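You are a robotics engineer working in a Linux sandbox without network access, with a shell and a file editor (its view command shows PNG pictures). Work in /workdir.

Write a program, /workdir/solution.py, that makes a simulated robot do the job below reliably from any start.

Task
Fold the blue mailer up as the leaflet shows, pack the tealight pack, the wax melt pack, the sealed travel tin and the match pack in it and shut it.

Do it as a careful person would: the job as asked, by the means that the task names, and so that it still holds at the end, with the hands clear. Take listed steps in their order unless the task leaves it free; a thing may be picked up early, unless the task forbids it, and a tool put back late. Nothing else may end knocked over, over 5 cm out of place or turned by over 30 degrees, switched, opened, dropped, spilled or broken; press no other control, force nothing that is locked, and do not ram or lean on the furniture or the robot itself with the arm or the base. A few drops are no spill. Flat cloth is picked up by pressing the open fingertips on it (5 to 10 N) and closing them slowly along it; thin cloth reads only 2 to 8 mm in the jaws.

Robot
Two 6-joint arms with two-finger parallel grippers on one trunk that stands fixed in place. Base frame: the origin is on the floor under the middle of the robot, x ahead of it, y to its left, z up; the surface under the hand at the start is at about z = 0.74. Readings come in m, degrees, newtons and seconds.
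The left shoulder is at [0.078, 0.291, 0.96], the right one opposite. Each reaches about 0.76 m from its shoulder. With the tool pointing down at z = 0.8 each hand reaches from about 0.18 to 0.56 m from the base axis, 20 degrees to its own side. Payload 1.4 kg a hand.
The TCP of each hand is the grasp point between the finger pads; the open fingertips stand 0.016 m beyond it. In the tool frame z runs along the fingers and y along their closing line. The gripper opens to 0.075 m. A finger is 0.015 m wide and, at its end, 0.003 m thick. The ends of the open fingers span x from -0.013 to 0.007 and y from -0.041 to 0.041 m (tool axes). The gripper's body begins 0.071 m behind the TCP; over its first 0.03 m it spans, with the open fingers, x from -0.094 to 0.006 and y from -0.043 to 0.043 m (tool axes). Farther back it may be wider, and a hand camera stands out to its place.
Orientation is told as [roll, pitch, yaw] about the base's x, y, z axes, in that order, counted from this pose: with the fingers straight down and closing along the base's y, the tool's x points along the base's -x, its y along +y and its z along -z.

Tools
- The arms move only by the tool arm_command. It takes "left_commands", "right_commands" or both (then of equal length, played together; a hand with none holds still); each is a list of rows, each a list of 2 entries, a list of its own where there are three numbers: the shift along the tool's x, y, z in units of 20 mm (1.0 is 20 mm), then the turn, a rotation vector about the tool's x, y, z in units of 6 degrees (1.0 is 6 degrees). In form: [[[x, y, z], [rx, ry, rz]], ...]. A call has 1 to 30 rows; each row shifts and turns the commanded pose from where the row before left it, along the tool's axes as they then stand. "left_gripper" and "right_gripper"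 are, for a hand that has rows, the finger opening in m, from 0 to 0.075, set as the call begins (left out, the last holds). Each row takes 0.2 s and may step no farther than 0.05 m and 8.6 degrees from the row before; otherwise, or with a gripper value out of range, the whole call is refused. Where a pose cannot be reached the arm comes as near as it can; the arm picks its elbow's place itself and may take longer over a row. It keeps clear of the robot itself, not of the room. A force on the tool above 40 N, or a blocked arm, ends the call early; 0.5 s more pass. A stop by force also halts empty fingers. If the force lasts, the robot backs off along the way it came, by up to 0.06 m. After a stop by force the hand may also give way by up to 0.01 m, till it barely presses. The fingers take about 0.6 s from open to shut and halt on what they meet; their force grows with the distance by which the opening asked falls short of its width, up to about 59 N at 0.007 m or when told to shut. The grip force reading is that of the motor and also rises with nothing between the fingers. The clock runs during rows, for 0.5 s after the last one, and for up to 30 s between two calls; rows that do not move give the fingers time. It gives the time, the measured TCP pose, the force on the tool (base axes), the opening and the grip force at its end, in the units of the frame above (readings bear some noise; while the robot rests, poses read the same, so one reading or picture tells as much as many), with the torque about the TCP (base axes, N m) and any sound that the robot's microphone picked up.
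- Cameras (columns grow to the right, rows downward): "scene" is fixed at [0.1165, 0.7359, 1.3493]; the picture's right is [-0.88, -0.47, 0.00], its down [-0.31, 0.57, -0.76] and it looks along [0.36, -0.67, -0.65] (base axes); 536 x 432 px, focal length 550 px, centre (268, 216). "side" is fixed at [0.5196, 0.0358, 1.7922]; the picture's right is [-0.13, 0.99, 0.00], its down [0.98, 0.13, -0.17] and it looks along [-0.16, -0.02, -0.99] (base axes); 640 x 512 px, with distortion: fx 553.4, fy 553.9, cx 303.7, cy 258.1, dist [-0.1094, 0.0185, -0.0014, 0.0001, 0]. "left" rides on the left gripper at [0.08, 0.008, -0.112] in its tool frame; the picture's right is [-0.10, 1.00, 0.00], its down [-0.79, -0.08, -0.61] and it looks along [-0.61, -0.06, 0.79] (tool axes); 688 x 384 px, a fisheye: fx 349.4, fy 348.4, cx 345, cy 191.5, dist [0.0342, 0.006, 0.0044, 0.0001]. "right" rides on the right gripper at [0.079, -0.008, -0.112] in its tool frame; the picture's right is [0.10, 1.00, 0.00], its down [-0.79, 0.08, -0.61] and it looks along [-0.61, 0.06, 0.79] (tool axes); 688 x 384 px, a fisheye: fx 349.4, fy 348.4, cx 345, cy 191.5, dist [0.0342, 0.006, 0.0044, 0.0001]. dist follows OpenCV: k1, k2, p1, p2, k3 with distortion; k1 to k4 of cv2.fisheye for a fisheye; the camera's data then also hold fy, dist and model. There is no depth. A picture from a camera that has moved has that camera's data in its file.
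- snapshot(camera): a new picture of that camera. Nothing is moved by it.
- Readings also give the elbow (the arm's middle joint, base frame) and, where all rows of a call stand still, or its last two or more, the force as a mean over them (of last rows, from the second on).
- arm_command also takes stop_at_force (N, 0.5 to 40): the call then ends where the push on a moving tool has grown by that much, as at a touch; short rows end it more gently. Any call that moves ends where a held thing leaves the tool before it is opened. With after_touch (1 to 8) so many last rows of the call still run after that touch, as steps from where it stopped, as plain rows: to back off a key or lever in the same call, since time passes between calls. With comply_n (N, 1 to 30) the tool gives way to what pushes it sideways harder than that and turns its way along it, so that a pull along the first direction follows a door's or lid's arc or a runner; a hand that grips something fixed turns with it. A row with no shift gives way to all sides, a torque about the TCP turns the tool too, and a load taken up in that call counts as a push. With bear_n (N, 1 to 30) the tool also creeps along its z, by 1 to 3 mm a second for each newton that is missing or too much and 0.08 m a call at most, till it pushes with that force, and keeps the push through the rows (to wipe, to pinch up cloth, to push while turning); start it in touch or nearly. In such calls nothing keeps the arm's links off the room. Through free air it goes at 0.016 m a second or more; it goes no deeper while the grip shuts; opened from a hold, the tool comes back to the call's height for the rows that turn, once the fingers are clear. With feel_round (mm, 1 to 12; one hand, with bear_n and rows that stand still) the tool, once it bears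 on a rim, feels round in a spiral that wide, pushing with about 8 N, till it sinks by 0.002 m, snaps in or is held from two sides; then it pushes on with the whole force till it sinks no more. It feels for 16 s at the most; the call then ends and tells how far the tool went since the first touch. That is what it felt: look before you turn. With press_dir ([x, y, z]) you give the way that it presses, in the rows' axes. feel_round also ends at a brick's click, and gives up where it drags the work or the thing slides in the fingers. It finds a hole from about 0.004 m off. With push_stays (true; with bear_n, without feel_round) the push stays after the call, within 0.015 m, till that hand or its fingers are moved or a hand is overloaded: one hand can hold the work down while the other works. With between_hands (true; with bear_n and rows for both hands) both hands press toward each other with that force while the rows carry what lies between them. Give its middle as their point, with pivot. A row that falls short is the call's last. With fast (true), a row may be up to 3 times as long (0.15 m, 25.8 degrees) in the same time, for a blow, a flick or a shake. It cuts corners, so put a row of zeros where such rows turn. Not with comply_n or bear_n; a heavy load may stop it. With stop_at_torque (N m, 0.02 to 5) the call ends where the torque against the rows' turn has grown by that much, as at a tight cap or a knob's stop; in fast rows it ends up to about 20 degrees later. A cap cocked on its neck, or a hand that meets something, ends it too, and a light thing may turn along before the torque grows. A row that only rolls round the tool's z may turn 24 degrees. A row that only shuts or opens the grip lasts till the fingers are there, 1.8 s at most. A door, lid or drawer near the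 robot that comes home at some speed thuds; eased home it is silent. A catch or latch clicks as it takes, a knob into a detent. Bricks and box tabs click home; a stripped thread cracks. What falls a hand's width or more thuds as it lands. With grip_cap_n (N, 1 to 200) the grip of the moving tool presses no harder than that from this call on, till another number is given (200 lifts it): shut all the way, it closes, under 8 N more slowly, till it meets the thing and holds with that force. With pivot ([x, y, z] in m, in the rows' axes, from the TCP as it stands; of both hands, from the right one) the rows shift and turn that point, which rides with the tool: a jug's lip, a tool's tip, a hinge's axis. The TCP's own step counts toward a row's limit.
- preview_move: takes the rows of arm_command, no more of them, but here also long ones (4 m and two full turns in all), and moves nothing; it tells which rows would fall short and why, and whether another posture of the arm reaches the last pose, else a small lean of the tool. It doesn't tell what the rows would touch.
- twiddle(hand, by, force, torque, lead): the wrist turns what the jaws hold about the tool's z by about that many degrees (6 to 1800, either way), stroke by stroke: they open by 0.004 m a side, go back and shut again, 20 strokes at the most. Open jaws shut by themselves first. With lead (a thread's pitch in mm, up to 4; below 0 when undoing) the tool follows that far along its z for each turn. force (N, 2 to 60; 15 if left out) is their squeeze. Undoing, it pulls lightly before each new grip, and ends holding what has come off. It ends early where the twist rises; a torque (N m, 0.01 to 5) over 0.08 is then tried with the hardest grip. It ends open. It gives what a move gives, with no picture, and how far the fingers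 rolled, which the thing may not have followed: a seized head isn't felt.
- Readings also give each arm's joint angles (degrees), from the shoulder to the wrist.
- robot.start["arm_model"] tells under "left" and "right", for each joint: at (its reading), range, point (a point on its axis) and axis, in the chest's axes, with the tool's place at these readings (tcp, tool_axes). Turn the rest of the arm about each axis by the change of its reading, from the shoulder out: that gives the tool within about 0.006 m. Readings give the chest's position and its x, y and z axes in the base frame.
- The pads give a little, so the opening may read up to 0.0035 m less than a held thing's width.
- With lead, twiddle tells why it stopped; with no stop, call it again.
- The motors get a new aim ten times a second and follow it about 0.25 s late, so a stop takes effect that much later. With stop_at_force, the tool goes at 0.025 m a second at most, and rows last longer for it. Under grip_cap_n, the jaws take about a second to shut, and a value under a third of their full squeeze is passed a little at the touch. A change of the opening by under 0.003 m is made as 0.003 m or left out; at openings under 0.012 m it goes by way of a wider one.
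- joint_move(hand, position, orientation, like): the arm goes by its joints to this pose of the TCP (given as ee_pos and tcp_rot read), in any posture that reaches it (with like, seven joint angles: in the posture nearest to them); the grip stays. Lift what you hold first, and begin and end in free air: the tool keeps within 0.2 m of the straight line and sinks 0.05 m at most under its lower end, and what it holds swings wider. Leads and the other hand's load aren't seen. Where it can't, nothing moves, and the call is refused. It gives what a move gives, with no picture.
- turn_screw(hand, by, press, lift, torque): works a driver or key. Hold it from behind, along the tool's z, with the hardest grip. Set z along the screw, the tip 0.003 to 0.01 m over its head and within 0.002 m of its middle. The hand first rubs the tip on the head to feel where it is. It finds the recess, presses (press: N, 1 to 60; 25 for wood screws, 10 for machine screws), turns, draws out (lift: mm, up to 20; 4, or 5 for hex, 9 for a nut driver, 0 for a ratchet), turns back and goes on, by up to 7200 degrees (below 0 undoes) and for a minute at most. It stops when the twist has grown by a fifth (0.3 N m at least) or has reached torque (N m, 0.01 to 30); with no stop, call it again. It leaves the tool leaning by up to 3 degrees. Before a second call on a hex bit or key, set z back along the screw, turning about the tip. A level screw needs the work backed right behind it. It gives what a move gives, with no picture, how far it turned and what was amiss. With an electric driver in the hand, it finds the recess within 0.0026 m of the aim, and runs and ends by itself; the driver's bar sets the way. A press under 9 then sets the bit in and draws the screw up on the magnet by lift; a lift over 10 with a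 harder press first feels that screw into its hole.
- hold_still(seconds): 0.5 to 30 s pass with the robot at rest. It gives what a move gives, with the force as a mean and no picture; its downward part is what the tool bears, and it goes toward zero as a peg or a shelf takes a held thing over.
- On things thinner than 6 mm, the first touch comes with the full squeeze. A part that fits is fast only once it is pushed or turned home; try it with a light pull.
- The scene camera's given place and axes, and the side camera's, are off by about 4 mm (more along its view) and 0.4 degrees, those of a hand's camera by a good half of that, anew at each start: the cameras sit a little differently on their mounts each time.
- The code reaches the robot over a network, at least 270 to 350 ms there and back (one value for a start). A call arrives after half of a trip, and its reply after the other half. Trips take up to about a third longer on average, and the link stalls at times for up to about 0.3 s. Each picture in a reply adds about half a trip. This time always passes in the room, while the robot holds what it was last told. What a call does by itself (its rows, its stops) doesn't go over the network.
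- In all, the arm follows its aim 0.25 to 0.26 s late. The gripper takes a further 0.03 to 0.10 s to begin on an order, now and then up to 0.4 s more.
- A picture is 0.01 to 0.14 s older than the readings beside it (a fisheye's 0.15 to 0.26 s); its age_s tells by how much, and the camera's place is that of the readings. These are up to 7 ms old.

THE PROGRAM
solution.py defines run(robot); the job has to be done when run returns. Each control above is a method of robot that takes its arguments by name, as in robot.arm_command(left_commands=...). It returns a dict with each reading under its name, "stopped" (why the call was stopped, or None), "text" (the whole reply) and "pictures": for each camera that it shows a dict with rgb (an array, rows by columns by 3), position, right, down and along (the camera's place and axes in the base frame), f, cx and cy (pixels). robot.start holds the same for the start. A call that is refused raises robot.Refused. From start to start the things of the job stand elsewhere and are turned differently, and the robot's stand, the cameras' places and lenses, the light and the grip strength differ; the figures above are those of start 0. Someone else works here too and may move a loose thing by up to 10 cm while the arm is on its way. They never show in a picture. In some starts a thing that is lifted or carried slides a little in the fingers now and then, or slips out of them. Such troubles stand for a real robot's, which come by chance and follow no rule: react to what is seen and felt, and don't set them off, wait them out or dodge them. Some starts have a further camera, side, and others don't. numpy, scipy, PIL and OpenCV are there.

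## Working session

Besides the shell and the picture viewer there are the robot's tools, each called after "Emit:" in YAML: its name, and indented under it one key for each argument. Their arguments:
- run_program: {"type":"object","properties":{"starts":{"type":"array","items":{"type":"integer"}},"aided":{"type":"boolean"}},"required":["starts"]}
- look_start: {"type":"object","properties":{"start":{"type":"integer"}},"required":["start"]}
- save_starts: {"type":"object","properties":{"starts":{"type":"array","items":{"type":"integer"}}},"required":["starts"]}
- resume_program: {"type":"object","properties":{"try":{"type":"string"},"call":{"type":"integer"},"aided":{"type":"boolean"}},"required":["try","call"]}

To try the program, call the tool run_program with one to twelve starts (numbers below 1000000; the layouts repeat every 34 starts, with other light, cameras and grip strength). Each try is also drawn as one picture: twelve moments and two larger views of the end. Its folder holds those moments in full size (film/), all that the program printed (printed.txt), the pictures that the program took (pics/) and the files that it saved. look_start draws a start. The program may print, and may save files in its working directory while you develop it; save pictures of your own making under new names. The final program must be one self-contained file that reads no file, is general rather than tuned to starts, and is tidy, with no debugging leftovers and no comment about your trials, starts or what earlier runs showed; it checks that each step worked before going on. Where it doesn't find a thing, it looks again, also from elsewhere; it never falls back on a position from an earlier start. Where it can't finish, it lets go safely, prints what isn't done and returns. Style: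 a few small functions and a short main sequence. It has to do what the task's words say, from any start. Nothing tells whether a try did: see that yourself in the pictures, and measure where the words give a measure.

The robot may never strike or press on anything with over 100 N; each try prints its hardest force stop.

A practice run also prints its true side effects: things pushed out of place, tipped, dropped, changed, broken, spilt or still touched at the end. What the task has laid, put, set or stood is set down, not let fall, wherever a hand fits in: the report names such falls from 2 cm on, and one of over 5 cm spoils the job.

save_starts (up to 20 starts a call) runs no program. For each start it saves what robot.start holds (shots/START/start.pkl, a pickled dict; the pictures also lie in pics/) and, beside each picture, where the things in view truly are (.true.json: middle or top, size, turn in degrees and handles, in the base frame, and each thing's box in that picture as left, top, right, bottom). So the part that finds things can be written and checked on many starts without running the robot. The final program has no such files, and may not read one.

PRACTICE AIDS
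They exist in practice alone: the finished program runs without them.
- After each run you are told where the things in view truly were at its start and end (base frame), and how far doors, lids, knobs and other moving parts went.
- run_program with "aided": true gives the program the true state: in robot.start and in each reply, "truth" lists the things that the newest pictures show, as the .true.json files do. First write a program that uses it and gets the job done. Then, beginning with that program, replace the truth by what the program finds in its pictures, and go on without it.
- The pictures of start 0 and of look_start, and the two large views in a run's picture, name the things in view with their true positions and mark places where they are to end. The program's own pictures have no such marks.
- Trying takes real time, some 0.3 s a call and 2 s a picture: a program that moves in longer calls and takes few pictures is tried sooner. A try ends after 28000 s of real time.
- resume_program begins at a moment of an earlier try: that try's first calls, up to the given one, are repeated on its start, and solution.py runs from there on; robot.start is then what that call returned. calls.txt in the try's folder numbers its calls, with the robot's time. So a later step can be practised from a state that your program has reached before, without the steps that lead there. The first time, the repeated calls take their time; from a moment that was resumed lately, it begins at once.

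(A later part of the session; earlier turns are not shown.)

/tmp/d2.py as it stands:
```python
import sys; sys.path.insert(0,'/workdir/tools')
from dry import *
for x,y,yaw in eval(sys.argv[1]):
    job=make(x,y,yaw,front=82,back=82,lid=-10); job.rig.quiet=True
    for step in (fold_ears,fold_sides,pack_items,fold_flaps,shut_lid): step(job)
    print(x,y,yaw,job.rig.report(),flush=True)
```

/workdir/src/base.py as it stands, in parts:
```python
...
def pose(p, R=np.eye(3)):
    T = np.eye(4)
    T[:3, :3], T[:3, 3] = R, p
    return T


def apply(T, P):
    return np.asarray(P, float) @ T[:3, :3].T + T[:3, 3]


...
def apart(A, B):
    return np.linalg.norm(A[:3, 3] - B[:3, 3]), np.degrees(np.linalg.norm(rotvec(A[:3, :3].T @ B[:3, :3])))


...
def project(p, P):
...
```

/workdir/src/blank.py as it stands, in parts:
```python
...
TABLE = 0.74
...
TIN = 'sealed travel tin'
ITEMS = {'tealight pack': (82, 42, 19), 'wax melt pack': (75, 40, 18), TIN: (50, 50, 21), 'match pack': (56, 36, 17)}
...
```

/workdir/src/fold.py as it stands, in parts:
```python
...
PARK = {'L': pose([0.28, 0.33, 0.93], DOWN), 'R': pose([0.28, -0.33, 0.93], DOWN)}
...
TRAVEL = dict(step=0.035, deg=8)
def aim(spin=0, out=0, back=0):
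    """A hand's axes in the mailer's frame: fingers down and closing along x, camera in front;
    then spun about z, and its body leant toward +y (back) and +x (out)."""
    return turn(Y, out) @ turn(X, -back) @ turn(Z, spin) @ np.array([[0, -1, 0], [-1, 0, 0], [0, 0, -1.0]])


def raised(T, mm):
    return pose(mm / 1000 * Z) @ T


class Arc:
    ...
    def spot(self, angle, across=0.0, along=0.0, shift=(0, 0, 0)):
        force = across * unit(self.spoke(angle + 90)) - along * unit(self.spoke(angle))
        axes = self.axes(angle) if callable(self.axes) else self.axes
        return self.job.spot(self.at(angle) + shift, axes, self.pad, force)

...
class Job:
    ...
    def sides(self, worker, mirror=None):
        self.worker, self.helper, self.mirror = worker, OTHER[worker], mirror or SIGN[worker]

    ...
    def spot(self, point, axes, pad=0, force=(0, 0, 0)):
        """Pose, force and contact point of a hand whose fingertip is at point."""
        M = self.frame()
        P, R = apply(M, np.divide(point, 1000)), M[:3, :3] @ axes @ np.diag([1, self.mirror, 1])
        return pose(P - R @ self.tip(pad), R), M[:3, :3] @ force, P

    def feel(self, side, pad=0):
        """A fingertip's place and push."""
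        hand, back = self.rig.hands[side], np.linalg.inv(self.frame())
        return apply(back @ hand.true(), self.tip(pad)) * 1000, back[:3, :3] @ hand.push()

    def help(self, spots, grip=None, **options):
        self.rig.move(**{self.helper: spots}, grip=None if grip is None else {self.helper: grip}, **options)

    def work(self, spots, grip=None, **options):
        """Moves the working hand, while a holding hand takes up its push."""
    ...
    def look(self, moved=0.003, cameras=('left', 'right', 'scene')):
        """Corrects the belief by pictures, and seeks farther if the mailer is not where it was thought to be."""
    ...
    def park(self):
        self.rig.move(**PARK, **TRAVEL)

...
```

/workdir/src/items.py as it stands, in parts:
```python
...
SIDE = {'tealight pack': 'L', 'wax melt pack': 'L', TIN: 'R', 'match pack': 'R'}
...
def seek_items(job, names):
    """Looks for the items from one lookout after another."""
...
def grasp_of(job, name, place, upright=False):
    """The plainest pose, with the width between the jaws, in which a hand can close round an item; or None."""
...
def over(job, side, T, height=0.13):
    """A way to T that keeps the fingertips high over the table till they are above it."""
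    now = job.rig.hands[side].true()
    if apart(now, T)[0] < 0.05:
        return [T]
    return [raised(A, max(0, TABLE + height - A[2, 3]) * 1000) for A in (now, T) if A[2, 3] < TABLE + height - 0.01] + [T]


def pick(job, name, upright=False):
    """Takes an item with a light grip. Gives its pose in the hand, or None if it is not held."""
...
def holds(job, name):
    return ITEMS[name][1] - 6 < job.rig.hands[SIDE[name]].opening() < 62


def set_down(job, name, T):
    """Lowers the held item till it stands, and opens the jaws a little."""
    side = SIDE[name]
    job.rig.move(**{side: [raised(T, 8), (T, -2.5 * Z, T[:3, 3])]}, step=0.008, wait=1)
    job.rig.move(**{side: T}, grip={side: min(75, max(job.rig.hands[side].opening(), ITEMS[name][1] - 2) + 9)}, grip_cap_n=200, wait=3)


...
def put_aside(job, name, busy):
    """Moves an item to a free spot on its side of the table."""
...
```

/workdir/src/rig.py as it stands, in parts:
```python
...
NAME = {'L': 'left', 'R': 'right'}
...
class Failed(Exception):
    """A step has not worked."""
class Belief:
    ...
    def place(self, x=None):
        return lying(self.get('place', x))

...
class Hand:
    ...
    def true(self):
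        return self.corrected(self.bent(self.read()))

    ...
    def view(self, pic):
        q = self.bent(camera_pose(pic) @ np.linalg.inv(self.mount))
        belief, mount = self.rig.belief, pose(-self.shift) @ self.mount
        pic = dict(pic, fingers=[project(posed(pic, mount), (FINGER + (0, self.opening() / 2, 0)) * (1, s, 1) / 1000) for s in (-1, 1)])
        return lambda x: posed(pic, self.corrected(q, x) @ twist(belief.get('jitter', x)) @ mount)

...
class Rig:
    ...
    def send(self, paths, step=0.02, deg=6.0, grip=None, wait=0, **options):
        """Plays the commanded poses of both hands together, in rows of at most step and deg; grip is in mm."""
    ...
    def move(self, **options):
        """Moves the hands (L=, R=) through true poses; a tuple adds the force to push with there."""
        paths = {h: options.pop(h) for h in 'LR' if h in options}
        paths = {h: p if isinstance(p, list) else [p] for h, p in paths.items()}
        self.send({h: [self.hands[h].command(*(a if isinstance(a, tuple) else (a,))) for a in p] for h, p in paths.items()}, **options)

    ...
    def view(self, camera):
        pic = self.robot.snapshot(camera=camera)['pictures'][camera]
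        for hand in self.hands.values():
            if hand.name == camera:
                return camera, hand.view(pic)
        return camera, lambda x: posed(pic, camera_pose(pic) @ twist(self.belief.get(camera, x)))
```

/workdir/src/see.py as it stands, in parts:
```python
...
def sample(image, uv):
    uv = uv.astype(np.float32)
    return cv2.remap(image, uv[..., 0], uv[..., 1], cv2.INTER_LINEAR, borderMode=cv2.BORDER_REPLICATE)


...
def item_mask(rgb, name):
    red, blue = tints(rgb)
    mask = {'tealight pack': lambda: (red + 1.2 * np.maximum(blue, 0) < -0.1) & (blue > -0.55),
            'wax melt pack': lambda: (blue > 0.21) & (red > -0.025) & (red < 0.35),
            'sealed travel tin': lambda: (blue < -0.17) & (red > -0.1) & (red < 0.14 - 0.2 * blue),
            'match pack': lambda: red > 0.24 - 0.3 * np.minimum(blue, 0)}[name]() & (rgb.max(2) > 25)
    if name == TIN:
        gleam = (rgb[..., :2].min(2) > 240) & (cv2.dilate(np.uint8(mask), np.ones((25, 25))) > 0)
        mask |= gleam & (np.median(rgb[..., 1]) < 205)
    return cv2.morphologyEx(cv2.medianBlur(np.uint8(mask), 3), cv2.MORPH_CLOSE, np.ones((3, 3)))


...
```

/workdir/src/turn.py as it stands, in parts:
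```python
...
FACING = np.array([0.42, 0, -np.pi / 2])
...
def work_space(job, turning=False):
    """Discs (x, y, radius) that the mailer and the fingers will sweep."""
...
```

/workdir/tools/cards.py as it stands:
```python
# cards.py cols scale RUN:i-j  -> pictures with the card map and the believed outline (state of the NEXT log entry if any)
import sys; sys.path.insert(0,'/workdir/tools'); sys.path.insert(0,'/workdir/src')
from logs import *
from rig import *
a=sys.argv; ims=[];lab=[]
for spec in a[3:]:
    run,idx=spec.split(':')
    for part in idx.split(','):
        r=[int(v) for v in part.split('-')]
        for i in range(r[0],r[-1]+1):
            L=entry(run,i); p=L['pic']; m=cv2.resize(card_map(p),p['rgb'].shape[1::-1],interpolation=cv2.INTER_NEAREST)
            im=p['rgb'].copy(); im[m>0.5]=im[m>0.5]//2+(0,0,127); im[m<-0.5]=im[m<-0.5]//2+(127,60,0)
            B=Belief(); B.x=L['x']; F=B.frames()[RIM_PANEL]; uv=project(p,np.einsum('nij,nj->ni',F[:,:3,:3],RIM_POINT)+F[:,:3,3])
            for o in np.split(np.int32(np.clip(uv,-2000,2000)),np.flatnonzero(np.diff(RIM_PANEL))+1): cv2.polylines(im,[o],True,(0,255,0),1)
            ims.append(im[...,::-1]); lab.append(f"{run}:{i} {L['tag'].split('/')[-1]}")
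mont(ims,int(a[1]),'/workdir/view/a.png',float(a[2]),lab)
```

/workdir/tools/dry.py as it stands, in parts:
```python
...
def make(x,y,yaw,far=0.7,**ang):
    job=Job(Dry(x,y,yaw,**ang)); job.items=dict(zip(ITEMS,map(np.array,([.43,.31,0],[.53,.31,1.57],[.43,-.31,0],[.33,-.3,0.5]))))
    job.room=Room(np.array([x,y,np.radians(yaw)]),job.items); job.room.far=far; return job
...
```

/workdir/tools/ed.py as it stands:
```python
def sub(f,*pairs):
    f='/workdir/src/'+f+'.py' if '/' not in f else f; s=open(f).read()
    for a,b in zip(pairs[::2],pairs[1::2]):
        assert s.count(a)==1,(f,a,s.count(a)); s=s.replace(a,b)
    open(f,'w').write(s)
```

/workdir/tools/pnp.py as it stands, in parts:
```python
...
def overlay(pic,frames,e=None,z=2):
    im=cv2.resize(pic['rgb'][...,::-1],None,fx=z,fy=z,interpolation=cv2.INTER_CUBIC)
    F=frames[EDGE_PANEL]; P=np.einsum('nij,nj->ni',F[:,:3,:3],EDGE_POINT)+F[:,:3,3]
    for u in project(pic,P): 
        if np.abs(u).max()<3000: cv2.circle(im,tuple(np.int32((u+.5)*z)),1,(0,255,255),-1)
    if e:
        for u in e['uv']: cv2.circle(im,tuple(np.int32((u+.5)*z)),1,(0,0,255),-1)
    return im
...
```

```bash
cd /workdir; cat > /tmp/d3.py <<'P'
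import sys; sys.path.insert(0,'/workdir/tools')
from dry import *
job=make(0.42,0,-90,front=90,back=89,lid=-8,**{k+s:v for k,v in dict(outer=90,top=80,inner=99,fear=90,bear=90).items() for s in 'LR'})
for step in (pack_items,fold_flaps,shut_lid): step(job)
print(np.degrees(KIN['L'].lo),np.degrees(KIN['L'].hi))
P
python3 /tmp/d3.py | cut -c1-210 | grep -v "^ *[0-9]* [a-z_]*:[0-9]* $"
```

```text
 5 pack_item:32 L ik=9(@3) L lid:j6=3(@1) L tuck:j6=1(@1) L wingL:f=5(@1) L wingL:j6=10(@1) L wingL:rail=6(@1)
 6 pack_item:36 L front:f=10(@1) L ik=9(@0) L lid:j6=4(@1) L tuck:j6=0(@1)
 7 set_down:97 L base:f=3(@1) L front:f=6(@1) L lid:j6=0(@0) L tuck:j56=11(@1) L tuck:j6=0(@0)
 8 set_down:98 L base:f=2(@0) L front:f=2(@0) L lid:j6=0(@0) L tuck:j56=11(@0) L tuck:j6=0(@0)
 9 pack_item:39 L front:f=11(@0) L ik=3(@0) L lid:j6=4(@0) L tuck:j56=10(@0) L tuck:j6=0(@0)
11 come_over:58 L ik=-1(@0) L lid:f=0(@1) L tuck:f=0(@1) L tuck:rail=0(@1) L wingL:f=0(@1)
14 pack_item:32 L lid:f=11(@1) L lid:rail=5(@1) L tuck:j6=11(@1) L wingL:f=0(@1) L wingL:rail=0(@1)
15 pack_item:36 L back:f=7(@1) L lid:f=9(@1)
16 set_down:97 L back:f=7(@0) L base:f=2(@1) L lid:f=6(@1)
17 set_down:98 L back:f=3(@0) L base:f=1(@0) L lid:f=2(@0)
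18 pack_item:39 L back:f=11(@0)
23 pack_item:32 R ik=11(@3) R lid:j6=3(@1) R tuck:j6=0(@1) R wingR:f=6(@1) R wingR:j6=12(@1) R wingR:rail=0(@1)
24 pack_item:36 R front:f=8(@1) R ik=11(@0) R lid:j6=3(@1) R tuck:j6=0(@1)
25 set_down:97 R base:f=3(@1) R front:f=4(@1) R lid:j6=0(@0) R tuck:j56=9(@1) R tuck:j6=0(@0)
26 set_down:98 R base:f=2(@0) R front:f=0(@0) R lid:j6=0(@0) R tuck:j56=9(@0) R tuck:j6=0(@0)
27 pack_item:39 R front:f=9(@0) R ik=5(@0) R lid:f=11(@0) R lid:j6=5(@0) R tuck:f=11(@0) R tuck:j56=8(@0) R tuck:j6=0(@0)
29 come_over:58 R ik=1(@0) R lid:f=6(@0) R tuck:f=5(@0)
32 pack_item:32 R lid:f=11(@1) R wingR:f=11(@1)
33 pack_item:36 R back:f=7(@1) R lid:f=9(@1)
34 set_down:97 R back:f=7(@0) R base:f=2(@1) R lid:f=6(@1)
35 set_down:98 R back:f=3(@0) R base:f=1(@0) R lid:f=2(@0)
36 pack_item:39 R back:f=11(@0)
39 clamp_lid:11 L wingL:rail=7(@0)
40 clamp_lid:14 L lid:f=0(@0) L wingL:f=0(@0) L wingL:rail=7(@0)
41 clamp_lid:15 L lid:f=0(@0) L wingL:f=0(@0) L wingL:rail=7(@0)
42 swing:20 L lid:f=0(@0) L wingL:f=0(@0) L wingL:rail=7(@0)
43 swing:22 L lid:f=0(@0) L wingL:f=0(@0) L wingL:rail=7(@0) R tuck:f=4(@1)
44 swing:23 L lid:f=0(@0) L spring=-10 L wingL:f=0(@0) L wingL:rail=7(@0) R tuck:f=0(@0)
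45 swing:23 L lid:f=0(@0) L wingL:f=0(@0) L wingL:rail=7(@0) R tuck:f=2(@0)
46 swing:23 L lid:f=0(@0) L wingL:f=0(@0) L wingL:rail=7(@0) R tuck:f=0(@0)
47 swing:23 L lid:f=0(@0) L wingL:f=0(@0) L wingL:rail=7(@0) R tuck:f=0(@0)
48 swing:23 L lid:f=0(@0) L wingL:f=0(@0) L wingL:rail=7(@0) R tuck:f=0(@0)
49 swing:23 L lid:f=0(@0) L wingL:f=0(@0) L wingL:rail=7(@0) R tuck:f=0(@0)
50 swing:23 L lid:f=0(@0) L wingL:f=0(@0) L wingL:rail=7(@0) R tuck:f=0(@0)
51 swing:23 L lid:f=0(@0) L wingL:f=0(@0) L wingL:rail=7(@0) R tuck:f=0(@0)
52 swing:23 L lid:f=0(@0) L wingL:f=0(@0) L wingL:rail=7(@0) R tuck:f=0(@0)
53 release:27 L lid:f=0(@0) L wingL:f=0(@0) L wingL:rail=7(@0) R tuck:f=7(@0)
54 release:28 L lid:f=0(@0) L wingL:f=0(@0) L wingL:rail=7(@0)
55 swing:20 L lid:f=0(@0) L wingL:f=0(@0) L wingL:rail=7(@0)
56 swing:22 L lid:f=0(@0) L wingL:f=0(@0) L wingL:rail=7(@0) R wingR:f=4(@1)
57 swing:23 L lid:f=0(@0) L wingL:f=0(@0) L wingL:rail=7(@0) R wingR:f=0(@0)
58 swing:23 L lid:f=0(@0) L wingL:f=0(@0) L wingL:rail=7(@0) R wingR:f=1(@0)
59 swing:23 L lid:f=0(@0) L wingL:f=0(@0) L wingL:rail=7(@0) R wingR:f=0(@0)
60 swing:23 L lid:f=0(@0) L wingL:f=0(@0) L wingL:rail=7(@0) R wingR:f=0(@0)
61 swing:23 L lid:f=0(@0) L wingL:f=0(@0) L wingL:rail=7(@0) R wingR:f=0(@0)
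62 swing:23 L lid:f=0(@0) L wingL:f=0(@0) L wingL:rail=7(@0) R wingR:f=0(@0)
63 swing:23 L lid:f=0(@0) L wingL:f=0(@0) L wingL:rail=7(@0) R wingR:f=0(@0)
64 swing:23 L lid:f=0(@0) L wingL:f=0(@0) L wingL:rail=7(@0) R wingR:f=0(@0)
65 fold_wing:43 L lid:f=0(@0) L wingL:f=0(@0) L wingL:rail=7(@0) R lid:f=0(@0) R tuck:f=8(@0) R wingR:f=0(@0)
66 release:27 L lid:f=0(@0) L wingL:f=0(@0) L wingL:rail=7(@0) R wingR:f=0(@0)
67 release:28 L lid:f=0(@0) L wingL:f=0(@0) L wingL:rail=7(@0) R wingR:f=8(@0)
70 take_tuck:55 R tuck:f=0(@0)
71 take_tuck:56 L wingL:rail=7(@0)
73 take_tuck:59 R tuck:f=0(@0)
74 swing:20 R tuck:f=0(@0)
75 swing:22 L wingL:f=4(@1) R tuck:f=0(@0)
76 swing:23 L wingL:f=0(@0) R tuck:f=0(@0)
77 swing:23 L wingL:f=1(@0) R tuck:f=0(@0)
78 swing:23 L wingL:f=0(@0) R tuck:f=0(@0)
79 swing:23 L wingL:f=0(@0) R tuck:f=0(@0)
80 swing:23 L wingL:f=0(@0) R tuck:f=0(@0)
81 swing:23 L wingL:f=0(@0) R tuck:f=0(@0) cmdLR=43(f-1/f-1@1)
82 swing:23 L wingL:f=0(@0) R tuck:f=0(@0) cmdLR=43(f-1/f-1@0)
83 swing:23 L wingL:f=0(@0) R tuck:f=0(@0)
84 fold_wing:43 L lid:f=0(@0) L tuck:f=8(@0) L wingL:f=0(@0) R tuck:f=0(@0)
85 release:27 L wingL:f=0(@0) R tuck:f=0(@0)
86 release:28 L wingL:f=8(@0) R tuck:f=0(@0)
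87 fold_flaps:70 R tuck:f=0(@0)
91 shut_lid:88 L lid:f=1(@2) L tuck:f=0(@1)
92 shut_lid:90 L tuck:f=0(@0) L tuck:rail=3(@0)
93 shut_lid:90 L tuck:f=0(@0) L tuck:rail=1(@0)
96 shut_lid:90 L front:f=4(@0)
97 shut_lid:91 L tuck:f=0(@0)
98 shut_lid:92 L tuck:f=4(@0)
99 shut_lid:93 L tuck:f=0(@2) L tuck:rail=9(@2)
[-148.  -88.    2.  -88.    2. -118.] [173. 118. 175.  88. 178. 118.]
```

```bash
cd /workdir; cat > src/pack.py <<'P'
from sides import *

BERTHS = {'tealight pack': (31, -19, 4), 'wax melt pack': (33, 31, -15), TIN: (44, -18, 4), 'match pack': (42, 33, -15)}


def in_mailer(job, name):
    """Whether the hand's camera shows the item's colour on the mailer's floor."""
    pic = job.rig.view(NAME[SIDE[name]])[1](job.belief.x)
    floor = np.array([(x, y, 15) for x in range(-76, 77, 4) for y in range(-52, 57, 4)]) / 1000
    return sample(item_mask(pic['rgb'], name), project(pic, apply(job.belief.place(), floor))[None]).sum() > 20


def gate(job, height):
    return job.spot((175, -35, height), aim(90, 0, -8))


def lower_into_mailer(job, name):
    """Lowers the held item near the middle, then takes it to its berth with the hand leant away from the wall."""
    x, y, lean = BERTHS[name]
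    for _ in range(3):
        job.work([job.spot((x - 14, y * 0.4, 85), aim(90, 0, -8))])
        job.look(0.006, (NAME[job.worker], 'scene'))
        job.work([job.spot((x - 14, y * 0.4, 34), aim(90, 0, min(lean, 0)))], step=0.012)
        if job.feel(job.worker)[0][2] < 46:
            floor = 6 + ITEMS[name][1] / 2 * np.sin(np.radians(abs(lean)))
            job.work([job.spot((x, y, floor + 22), aim(90, 0, lean))], step=0.008)
            set_down(job, name, job.spot((x, y, floor), aim(90, 0, lean))[0])
            job.work([job.spot((x, y * 0.7, 45), aim(90, 0, lean)), job.spot((x, y * 0.4, 85), aim(90, 0, -8))], step=0.012)
            return
        x -= 8
    raise Failed('the %s catches on a wall' % name)


def pack_item(job, name):
    if pick(job, name, upright=True) is None:
        if grasp_of(job, name, job.items[name], True) is None:
            put_aside(job, name, work_space(job))
        return False
    job.work([raised(job.rig.hands[job.worker].true(), 30), gate(job, 35), gate(job, 85)], step=0.025, deg=7)
    if holds(job, name):
        lower_into_mailer(job, name)
    job.rig.send({}, grip={job.worker: 75}, wait=2, grip_cap_n=200)
    done = in_mailer(job, name)
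    job.work([gate(job, 85)], **TRAVEL)
    if not done:
        seek_items(job, [name])
    return done


def pack_items(job):
    for name in ITEMS:
        job.sides(SIDE[name])
        for _ in range(4):
            if name not in job.packed:
                job.help([PARK[job.helper]], **TRAVEL)
                if pack_item(job, name):
                    job.packed.add(name)
        if name not in job.packed:
            raise Failed('the %s does not get into the mailer' % name)
    job.park()
    job.look(0.008)
P
python3 - <<'P'
import sys; sys.path.insert(0,'/workdir/tools')
from ed import sub
sub('items','''def over(job, side, T, height=0.13):
    """A way to T that keeps the fingertips high over the table till they are above it."""
    now = job.rig.hands[side].true()
    if apart(now, T)[0] < 0.05:
        return [T]
    return [raised(A, max(0, TABLE + height - A[2, 3]) * 1000) for A in (now, T) if A[2, 3] < TABLE + height - 0.01] + [T]


''','','''        hover = grasp[0] @ pose(-0.07 * Z)
        job.rig.move(**{side: over(job, side, hover)},''','''        job.rig.move(**{side: grasp[0] @ pose(-0.07 * Z)},''',"over(job, SIDE[name], PARK[SIDE[name]])","PARK[SIDE[name]]")
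sub('turn',"min(0.45, self.far","min(0.39, self.far","(0.012, 0.025, 0.11)","(0.014, 0.02, 0.1)")
sub('lid',"shift=(60, 0, 15))","shift=(60, -10, 5))","job.spot((150, 50, 215), axes)","job.spot((150, 30, 210), aim(90, 45, 0))")
P
python3 /tmp/d3.py | cut -c1-210 | grep -v "^ *[0-9]* [a-z_]*:[0-9]* $" | head -32; (python3 /tmp/d2.py "[(0.42,0,-90),(0.41,0.01,-93),(0.41,-0.01,-93)]" & python3 /tmp/d2.py "[(0.43,0.01,-93),(0.43,-0.01,-93),(0.44,0,-90)]"; wait)
```

```text
 7 lower_into_mailer:23 L tuck:j6=10(@0)
 8 lower_into_mailer:26 L front:f=11(@0) L tuck:j6=7(@0)
 9 set_down:88 L base:f=3(@1) L front:f=4(@1) L lid:j6=5(@1) L tuck:j6=4(@1)
10 set_down:89 L base:f=2(@0) L front:f=0(@0) L lid:j6=5(@0) L tuck:j6=4(@0)
11 lower_into_mailer:28 L front:f=9(@0) L lid:j6=11(@0) L tuck:j6=4(@0)
17 pack_item:39 L wingL:rail=8(@1)
20 lower_into_mailer:26 L back:f=5(@0) L lid:f=7(@0)
21 set_down:88 L back:f=5(@0) L base:f=2(@1) L lid:f=4(@1)
22 set_down:89 L back:f=1(@0) L base:f=1(@0) L lid:f=0(@0)
23 lower_into_mailer:28 L back:f=6(@0) L lid:f=8(@0)
31 lower_into_mailer:23 R tuck:j6=9(@0)
32 lower_into_mailer:26 R front:f=8(@0) R tuck:j6=6(@0)
33 set_down:88 R base:f=3(@1) R front:f=1(@1) R lid:j6=2(@1) R tuck:j6=2(@1)
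34 set_down:89 R base:f=2(@0) R front:f=0(@0) R lid:j6=2(@0) R tuck:j6=2(@0)
35 lower_into_mailer:28 R front:f=6(@0) R lid:j6=9(@0) R tuck:j6=2(@0)
44 lower_into_mailer:26 R back:f=5(@0) R lid:f=7(@0)
45 set_down:88 R back:f=5(@0) R base:f=2(@1) R lid:f=4(@1) R lid:rail=12(@1)
46 set_down:89 R back:f=1(@0) R base:f=1(@0) R lid:f=0(@0) R lid:rail=12(@0)
47 lower_into_mailer:28 R back:f=6(@0) R lid:f=8(@0)
51 clamp_lid:11 L wingL:rail=7(@0)
52 clamp_lid:14 L lid:f=0(@0) L wingL:f=0(@0) L wingL:rail=7(@0)
53 clamp_lid:15 L lid:f=0(@0) L wingL:f=0(@0) L wingL:rail=7(@0)
54 swing:20 L lid:f=0(@0) L wingL:f=0(@0) L wingL:rail=7(@0)
55 swing:22 L lid:f=0(@0) L wingL:f=0(@0) L wingL:rail=7(@0) R tuck:f=4(@1)
56 swing:23 L lid:f=0(@0) L spring=-10 L wingL:f=0(@0) L wingL:rail=7(@0) R tuck:f=0(@0)
57 swing:23 L lid:f=0(@0) L wingL:f=0(@0) L wingL:rail=7(@0) R tuck:f=2(@0)
58 swing:23 L lid:f=0(@0) L wingL:f=0(@0) L wingL:rail=7(@0) R tuck:f=0(@0)
59 swing:23 L lid:f=0(@0) L wingL:f=0(@0) L wingL:rail=7(@0) R tuck:f=0(@0)
60 swing:23 L lid:f=0(@0) L wingL:f=0(@0) L wingL:rail=7(@0) R tuck:f=0(@0)
61 swing:23 L lid:f=0(@0) L wingL:f=0(@0) L wingL:rail=7(@0) R tuck:f=0(@0)
62 swing:23 L lid:f=0(@0) L wingL:f=0(@0) L wingL:rail=7(@0) R tuck:f=0(@0)
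63 swing:23 L lid:f=0(@0) L wingL:f=0(@0) L wingL:rail=7(@0) R tuck:f=0(@0)
0.43 0.01 -93 swing:20.ik=3
0.42 0 -90 
0.43 -0.01 -93 shut_lid:85.ik=4
0.41 0.01 -93 
0.44 0 -90 shut_lid:85.ik=7
0.41 -0.01 -93 
```

```bash
cd /workdir; tools/mk.sh dev
```

```text
(no output)
```

Emit:
run_program:
  starts: [3,16,24,7]
  aided: true

```text
start 3: the program ran to its end; ended at 384 s after 219 calls; force stops 0; side effects: sampler box front is still touched; sampler box right front ear is still touched; picture: runs/054_start3/film.png
truly, at the start (base frame, m): blue mailer middle [0.454, -0.006, 0.741], turned -91.0 degrees; tealight pack middle [0.342, 0.173, 0.749], turned 23.0 degrees; blue mailer inside top [0.458, -0.006, 0.743], turned -91.0 degrees; wax melt pack middle [0.633, 0.259, 0.749], turned -49.0 degrees; sealed travel tin middle [0.413, -0.314, 0.75], turned -1.0 degrees; match pack middle [0.582, -0.28, 0.748], turned 88.0 degrees; blue mailer left front ear middle [0.369, 0.111, 0.741], turned to -0.0 degrees (shut 90.0, open 0.0); blue mailer front wall middle [0.367, -0.005, 0.741], turned to 0.0 degrees (shut 90.0, open 0.0); blue mailer left outer wall middle [0.456, 0.117, 0.741], turned to -0.0 degrees (shut 90.0, open 0.0); blue mailer left wall top middle [0.457, 0.149, 0.741], turned to 0.0 degrees (shut 90.0, open 0.0); blue mailer left inner wall middle [0.457, 0.181, 0.741], turned to 0.0 degrees (shut 90.0, open 0.0); blue mailer left back ear middle [0.543, 0.109, 0.741], turned to 0.0 degrees (shut 90.0, open 0.0); blue mailer right front ear middle [0.366, -0.121, 0.741], turned to -0.0 degrees (shut 90.0, open 0.0); blue votive cup middle [0.44, -0.56, 0.766], turned -90.0 degrees; blue mailer back wall middle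 [0.543, -0.007, 0.741], turned to -0.0 degrees (shut 90.0, open 0.0); blue mailer right outer wall middle [0.453, -0.128, 0.741], turned to -0.0 degrees (shut 90.0, open 0.0)
truly, at the end (base frame, m): blue mailer middle [0.442, -0.009, 0.742], turned -92.0 degrees; tealight pack middle [0.487, 0.301, 0.749], turned -29.0 degrees; blue mailer inside top [0.446, -0.009, 0.743], turned -92.0 degrees; wax melt pack middle [0.633, 0.259, 0.749], turned -49.0 degrees; sealed travel tin middle [0.413, -0.314, 0.75], turned -1.0 degrees; match pack middle [0.582, -0.28, 0.748], turned 88.0 degrees; blue mailer right front ear middle [0.405, -0.093, 0.77], turned to 100.6 degrees (shut 90.0, open 0.0); blue mailer right inner wall middle [0.438, -0.127, 0.747], turned to 53.1 degrees (shut 90.0, open 0.0); blue mailer left front ear middle [0.411, 0.088, 0.77], turned to 77.0 degrees (shut 90.0, open 0.0); blue mailer right outer wall middle [0.438, -0.131, 0.743], turned to 2.0 degrees (shut 90.0, open 0.0); blue mailer front wall middle [0.382, -0.007, 0.77], turned to 88.4 degrees (shut 90.0, open 0.0); blue mailer right back ear middle [0.475, -0.098, 0.773], turned to 94.1 degrees (shut 90.0, open 0.0); blue mailer right wall top middle [0.437, -0.158, 0.747], turned to 128.7 degrees (shut 90.0, open 0.0); blue mailer left outer wall middle [0.446, 0.114, 0.742], turned to 0.8 degrees (shut 90.0, open 0.0); blue mailer left back ear middle [0.482, 0.087, 0.772], turned to 75.3 degrees (shut 90.0, open 0.0); blue mailer back wall middle [0.504, -0.011, 0.771], turned to 82.9 degrees (shut 90.0, open 0.0)
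truly, parts that move: blue mailer left front ear turns from 90 (shut) to 0 (open) degrees: -0 at the start, -20.9 to 150.1 on the way, 77 at the end; blue mailer front wall turns from 90 (shut) to 0 (open) degrees: 0 at the start, 0 to 144.1 on the way, 88.4 at the end; blue mailer left outer wall turns from 90 (shut) to 0 (open) degrees: -0 at the start, -0 to 5.1 on the way, 0.8 at the end; blue mailer left wall top turns from 90 (shut) to 0 (open) degrees: 0 at the start, 0 to 2.2 on the way, 1.3 at the end; blue mailer left inner wall turns from 90 (shut) to 0 (open) degrees: 0 at the start, 0 to 1.8 on the way, 1.8 at the end; blue mailer left back ear turns from 90 (shut) to 0 (open) degrees: 0 at the start, -34.7 to 146.8 on the way, 75.3 at the end; blue mailer right front ear turns from 90 (shut) to 0 (open) degrees: -0 at the start, -20.9 to 150.7 on the way, 100.6 at the end; blue mailer back wall turns from 90 (shut) to 0 (open) degrees: -0 at the start, -0 to 148.6 on the way, 82.9 at the end
FAILED in fold_sides at 382.8 stopped in row 18 (left hand): the arm was blocked; the commanded pose is now the measured one
at 431 -4 269 err -11 5 1 front=90(88) back=85(83) lid=-7(?) tuck=2(?) fearL=73(77) bearL=75(75) topR=0(129) innerR=0(53) fearR=72(101) bearR=71(94)

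start 16: the program ran to its end; ended at 352 s after 202 calls; force stops 1, the hardest at 40 N; side effects: sampler box front is still touched; picture: runs/054_start16/film.png
truly, at the start (base frame, m): blue mailer middle [0.335, 0.03, 0.741], turned -164.0 degrees; tealight pack middle [0.5, 0.22, 0.749], turned 154.0 degrees; blue mailer inside top [0.336, 0.026, 0.743], turned -164.0 degrees; wax melt pack middle [0.303, 0.316, 0.749], turned 153.0 degrees; sealed travel tin middle [0.207, -0.175, 0.75], turned 63.0 degrees; match pack middle [0.45, -0.28, 0.748], turned -137.0 degrees; blue mailer back wall middle [0.359, -0.055, 0.741], turned to -0.0 degrees (shut 90.0, open 0.0); blue mailer right lid wing middle [0.284, -0.167, 0.741], turned to 0.0 degrees (shut 90.0, open 0.0); blue mailer right back ear middle [0.247, -0.085, 0.741], turned to 0.0 degrees (shut 90.0, open 0.0); blue mailer left front ear middle [0.422, 0.146, 0.741], turned to -0.0 degrees (shut 90.0, open 0.0); blue mailer lid middle [0.383, -0.138, 0.741], turned to -0.0 degrees (shut 90.0, open 0.0); blue mailer front wall middle [0.31, 0.114, 0.741], turned to 0.0 degrees (shut 90.0, open 0.0); blue mailer right outer wall middle [0.217, -0.004, 0.741], turned to -0.0 degrees (shut 90.0, open 0.0); blue mailer left outer wall middle [0.452, 0.064, 0.741], turned to -0.0 degrees (shut 90.0, open 0.0); blue mailer tuck flap middle [0.406, -0.217, 0.741], turned to -0.0 degrees (shut 90.0, open 0.0); blue mailer right wall top middle [0.186, -0.013, 0.741], turned to 0.0 degrees (shut 90.0, open 0.0)
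truly, at the end (base frame, m): blue mailer middle [0.435, -0.005, 0.743], turned -91.0 degrees; tealight pack middle [0.319, 0.317, 0.749], turned 180.0 degrees; blue mailer inside top [0.439, -0.005, 0.744], turned -91.0 degrees; wax melt pack middle [0.434, 0.317, 0.749], turned 180.0 degrees; sealed travel tin middle [0.207, -0.175, 0.75], turned 63.0 degrees; match pack middle [0.433, -0.306, 0.748], turned 180.0 degrees; blue mailer left front ear middle [0.404, 0.091, 0.77], turned to 78.4 degrees (shut 90.0, open 0.0); blue mailer right back ear middle [0.508, -0.121, 0.768], turned to -19.7 degrees (shut 90.0, open 0.0); blue mailer front wall middle [0.376, -0.003, 0.772], turned to 89.7 degrees (shut 90.0, open 0.0); blue mailer right lid wing middle [0.537, -0.109, 0.85], turned to 0.0 degrees (shut 90.0, open 0.0); blue mailer left outer wall middle [0.437, 0.118, 0.742], turned to 0.6 degrees (shut 90.0, open 0.0); blue mailer right wall top middle [0.432, -0.16, 0.744], turned to -0.0 degrees (shut 90.0, open 0.0); blue mailer left back ear middle [0.479, 0.091, 0.775], turned to 76.7 degrees (shut 90.0, open 0.0); blue mailer right outer wall middle [0.433, -0.127, 0.744], turned to 0.0 degrees (shut 90.0, open 0.0); blue mailer right inner wall middle [0.431, -0.192, 0.745], turned to -0.0 degrees (shut 90.0, open 0.0); blue mailer left wall top middle [0.438, 0.15, 0.742], turned to 0.1 degrees (shut 90.0, open 0.0)
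truly, parts that move: blue mailer back wall turns from 90 (shut) to 0 (open) degrees: -0 at the start, -0 to 153.6 on the way, 74.7 at the end; blue mailer right lid wing turns from 90 (shut) to 0 (open) degrees: 0 at the start, 0 to 0.1 on the way, 0 at the end; blue mailer right back ear turns from 90 (shut) to 0 (open) degrees: 0 at the start, -52.9 to 0 on the way, -19.7 at the end; blue mailer left front ear turns from 90 (shut) to 0 (open) degrees: -0 at the start, -13.1 to 152 on the way, 78.4 at the end; blue mailer lid turns from 90 (shut) to 0 (open) degrees: -0 at the start, -38.2 to 27.6 on the way, -14.7 at the end; blue mailer front wall turns from 90 (shut) to 0 (open) degrees: 0 at the start, 0 to 141 on the way, 89.7 at the end; blue mailer right outer wall turns from 90 (shut) to 0 (open) degrees: -0 at the start, -0 to 0.2 on the way, 0 at the end; blue mailer left outer wall turns from 90 (shut) to 0 (open) degrees: -0 at the start, -0 to 0.9 on the way, 0.6 at the end
FAILED in fold_ears at 350.1 stopped in row 10 (right hand): the force on the tool passed its limit at 40 N (the readings are from after the stop); the commanded pose is now the measured one
at 426 -2 269 err -9 3 0 front=90(90) back=82(?) lid=-16(?) fearL=84(78) bearL=66(77) fearR=-4(?) bearR=-21(-20)

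start 24: the program ran to its end; ended at 412 s after 222 calls; force stops 1, the hardest at 46 N; side effects: sampler box front is still touched; sampler box left side is still touched; sampler box left inner is still touched; picture: runs/054_start24/film.png
truly, at the start (base frame, m): blue mailer middle [0.361, 0.126, 0.741], turned -79.0 degrees; tealight pack middle [0.409, 0.443, 0.749], turned 90.0 degrees; blue mailer inside top [0.365, 0.127, 0.743], turned -79.0 degrees; wax melt pack middle [0.562, 0.382, 0.749], turned -36.0 degrees; sealed travel tin middle [0.437, -0.214, 0.75], turned -43.0 degrees; match pack middle [0.516, -0.064, 0.748], turned -24.0 degrees; blue mailer right front ear middle [0.298, -0.004, 0.741], turned to -0.0 degrees (shut 90.0, open 0.0); blue mailer right wall top middle [0.391, -0.026, 0.741], turned to 0.0 degrees (shut 90.0, open 0.0); blue mailer right inner wall middle [0.397, -0.057, 0.741], turned to 0.0 degrees (shut 90.0, open 0.0); blue mailer right outer wall middle [0.385, 0.006, 0.741], turned to -0.0 degrees (shut 90.0, open 0.0); blue mailer front wall middle [0.275, 0.109, 0.741], turned to 0.0 degrees (shut 90.0, open 0.0); blue mailer right back ear middle [0.468, 0.029, 0.741], turned to 0.0 degrees (shut 90.0, open 0.0); blue mailer back wall middle [0.448, 0.143, 0.741], turned to -0.0 degrees (shut 90.0, open 0.0); blue mailer left front ear middle [0.254, 0.224, 0.741], turned to -0.0 degrees (shut 90.0, open 0.0); blue mailer left inner wall middle [0.326, 0.309, 0.741], turned to 0.0 degrees (shut 90.0, open 0.0); blue mailer right lid wing middle [0.553, 0.058, 0.741], turned to 0.0 degrees (shut 90.0, open 0.0)
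truly, at the end (base frame, m): blue mailer middle [0.436, -0.002, 0.742], turned -90.0 degrees; tealight pack middle [0.409, 0.443, 0.749], turned 90.0 degrees; blue mailer inside top [0.44, -0.002, 0.744], turned -90.0 degrees; wax melt pack middle [0.562, 0.382, 0.749], turned -36.0 degrees; sealed travel tin middle [0.495, -0.301, 0.75], turned -41.0 degrees; match pack middle [0.315, -0.301, 0.748], turned -28.0 degrees; blue mailer left outer wall middle [0.435, 0.091, 0.771], turned to 90.4 degrees (shut 90.0, open 0.0); blue mailer left front ear middle [0.403, 0.088, 0.769], turned to 89.9 degrees (shut 90.0, open 0.0); blue mailer left inner wall middle [0.435, 0.085, 0.775], turned to 120.3 degrees (shut 90.0, open 0.0); blue mailer left wall top middle [0.435, 0.088, 0.802], turned to 59.2 degrees (shut 90.0, open 0.0); blue mailer right front ear middle [0.402, -0.096, 0.769], turned to 80.1 degrees (shut 90.0, open 0.0); blue mailer left back ear middle [0.472, 0.088, 0.773], turned to 90.0 degrees (shut 90.0, open 0.0); blue mailer front wall middle [0.377, -0.002, 0.77], turned to 90.3 degrees (shut 90.0, open 0.0); blue mailer right outer wall middle [0.436, -0.124, 0.742], turned to 0.8 degrees (shut 90.0, open 0.0); blue mailer right back ear middle [0.473, -0.098, 0.773], turned to 76.3 degrees (shut 90.0, open 0.0); blue mailer back wall middle [0.498, -0.002, 0.771], turned to 82.1 degrees (shut 90.0, open 0.0)
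truly, parts that move: blue mailer right front ear turns from 90 (shut) to 0 (open) degrees: -0 at the start, -21.4 to 154.2 on the way, 80.1 at the end; blue mailer right wall top turns from 90 (shut) to 0 (open) degrees: 0 at the start, 0 to 2.5 on the way, 1.3 at the end; blue mailer right inner wall turns from 90 (shut) to 0 (open) degrees: 0 at the start, 0 to 2 on the way, 2 at the end; blue mailer right outer wall turns from 90 (shut) to 0 (open) degrees: -0 at the start, -0 to 5.5 on the way, 0.8 at the end; blue mailer front wall turns from 90 (shut) to 0 (open) degrees: 0 at the start, 0 to 144.1 on the way, 90.3 at the end; blue mailer right back ear turns from 90 (shut) to 0 (open) degrees: 0 at the start, -41.1 to 148.9 on the way, 76.3 at the end; blue mailer back wall turns from 90 (shut) to 0 (open) degrees: -0 at the start, -0 to 150.1 on the way, 82.1 at the end; blue mailer left front ear turns from 90 (shut) to 0 (open) degrees: -0 at the start, -21.4 to 155 on the way, 89.9 at the end
FAILED in fold_sides at 409.9 stopped in row 17 (right hand): the force on the tool passed its limit at 46 N (the readings are from after the stop); the commanded pose is now the measured one
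at 431 0 270 err -5 2 0 front=91(90) back=85(82) lid=-13(?) outerL=0(90) topL=0(59) innerL=0(120) fearL=88(90) bearL=75(90) fearR=85(80) bearR=71(76)

start 7: the program ran to its end; ended at 389 s after 219 calls; force stops 0; side effects: sampler box front is still touched; sampler box right side is still touched; sampler box right inner is still touched; picture: runs/054_start7/film.png
truly, at the start (base frame, m): blue mailer middle [0.429, 0.11, 0.741], turned -119.0 degrees; tealight pack middle [0.348, 0.393, 0.749], turned -66.0 degrees; blue mailer inside top [0.433, 0.108, 0.743], turned -119.0 degrees; wax melt pack middle [0.631, 0.334, 0.749], turned -49.0 degrees; sealed travel tin middle [0.519, -0.223, 0.75], turned 86.0 degrees; match pack middle [0.7, -0.176, 0.748], turned -47.0 degrees; blue mailer left front ear middle [0.409, 0.254, 0.741], turned to -0.0 degrees (shut 90.0, open 0.0); blue mailer front wall middle [0.352, 0.153, 0.741], turned to 0.0 degrees (shut 90.0, open 0.0); blue mailer left outer wall middle [0.488, 0.218, 0.741], turned to -0.0 degrees (shut 90.0, open 0.0); blue mailer left wall top middle [0.503, 0.246, 0.741], turned to 0.0 degrees (shut 90.0, open 0.0); blue mailer left inner wall middle [0.519, 0.274, 0.741], turned to 0.0 degrees (shut 90.0, open 0.0); blue mailer left back ear middle [0.561, 0.171, 0.741], turned to 0.0 degrees (shut 90.0, open 0.0); blue mailer right front ear middle [0.297, 0.05, 0.741], turned to -0.0 degrees (shut 90.0, open 0.0); blue votive cup middle [0.44, -0.46, 0.766], turned -90.0 degrees; blue mailer back wall middle [0.506, 0.068, 0.741], turned to -0.0 degrees (shut 90.0, open 0.0); blue mailer right outer wall middle [0.37, 0.003, 0.741], turned to -0.0 degrees (shut 90.0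, open 0.0)
truly, at the end (base frame, m): blue mailer middle [0.436, -0.003, 0.742], turned -89.0 degrees; tealight pack middle [0.348, 0.393, 0.749], turned -66.0 degrees; blue mailer inside top [0.44, -0.003, 0.744], turned -89.0 degrees; wax melt pack middle [0.631, 0.334, 0.749], turned -49.0 degrees; sealed travel tin middle [0.401, -0.372, 0.75], turned 88.0 degrees; match pack middle [0.7, -0.176, 0.748], turned -47.0 degrees; blue mailer right front ear middle [0.405, -0.093, 0.77], turned to 89.9 degrees (shut 90.0, open 0.0); blue mailer right outer wall middle [0.438, -0.096, 0.772], turned to 90.4 degrees (shut 90.0, open 0.0); blue mailer right inner wall middle [0.437, -0.09, 0.775], turned to 118.6 degrees (shut 90.0, open 0.0); blue mailer right wall top middle [0.437, -0.093, 0.802], turned to 61.0 degrees (shut 90.0, open 0.0); blue mailer left front ear middle [0.401, 0.092, 0.769], turned to 77.8 degrees (shut 90.0, open 0.0); blue mailer front wall middle [0.377, -0.004, 0.771], turned to 90.3 degrees (shut 90.0, open 0.0); blue mailer right back ear middle [0.474, -0.092, 0.774], turned to 90.0 degrees (shut 90.0, open 0.0); blue mailer left outer wall middle [0.434, 0.119, 0.742], turned to 0.9 degrees (shut 90.0, open 0.0); blue mailer left back ear middle [0.472, 0.094, 0.773], turned to 75.1 degrees (shut 90.0, open 0.0); blue mailer left wall top middle [0.434, 0.152, 0.743], turned to 1.3 degrees (shut 90.0, open 0.0)
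truly, parts that move: blue mailer left front ear turns from 90 (shut) to 0 (open) degrees: -0 at the start, -21.4 to 150.2 on the way, 77.8 at the end; blue mailer front wall turns from 90 (shut) to 0 (open) degrees: 0 at the start, 0 to 144.4 on the way, 90.3 at the end; blue mailer left outer wall turns from 90 (shut) to 0 (open) degrees: -0 at the start, -0 to 5.7 on the way, 0.9 at the end; blue mailer left wall top turns from 90 (shut) to 0 (open) degrees: 0 at the start, 0 to 2.6 on the way, 1.3 at the end; blue mailer left inner wall turns from 90 (shut) to 0 (open) degrees: 0 at the start, 0 to 2.1 on the way, 2.1 at the end; blue mailer left back ear turns from 90 (shut) to 0 (open) degrees: 0 at the start, -28.4 to 147.3 on the way, 75.1 at the end; blue mailer right front ear turns from 90 (shut) to 0 (open) degrees: -0 at the start, -21.4 to 159.9 on the way, 89.9 at the end; blue mailer back wall turns from 90 (shut) to 0 (open) degrees: -0 at the start, -0 to 147.2 on the way, 81.9 at the end
FAILED in fold_sides at 386.9 stopped in row 18 (left hand): the arm was blocked; the commanded pose is now the measured one
at 427 -1 271 err -9 2 -0 front=90(90) back=85(?) lid=-6(?) fearL=79(78) bearL=80(75) outerR=0(90) topR=0(61) innerR=0(119) fearR=79(90) bearR=69(90)
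```

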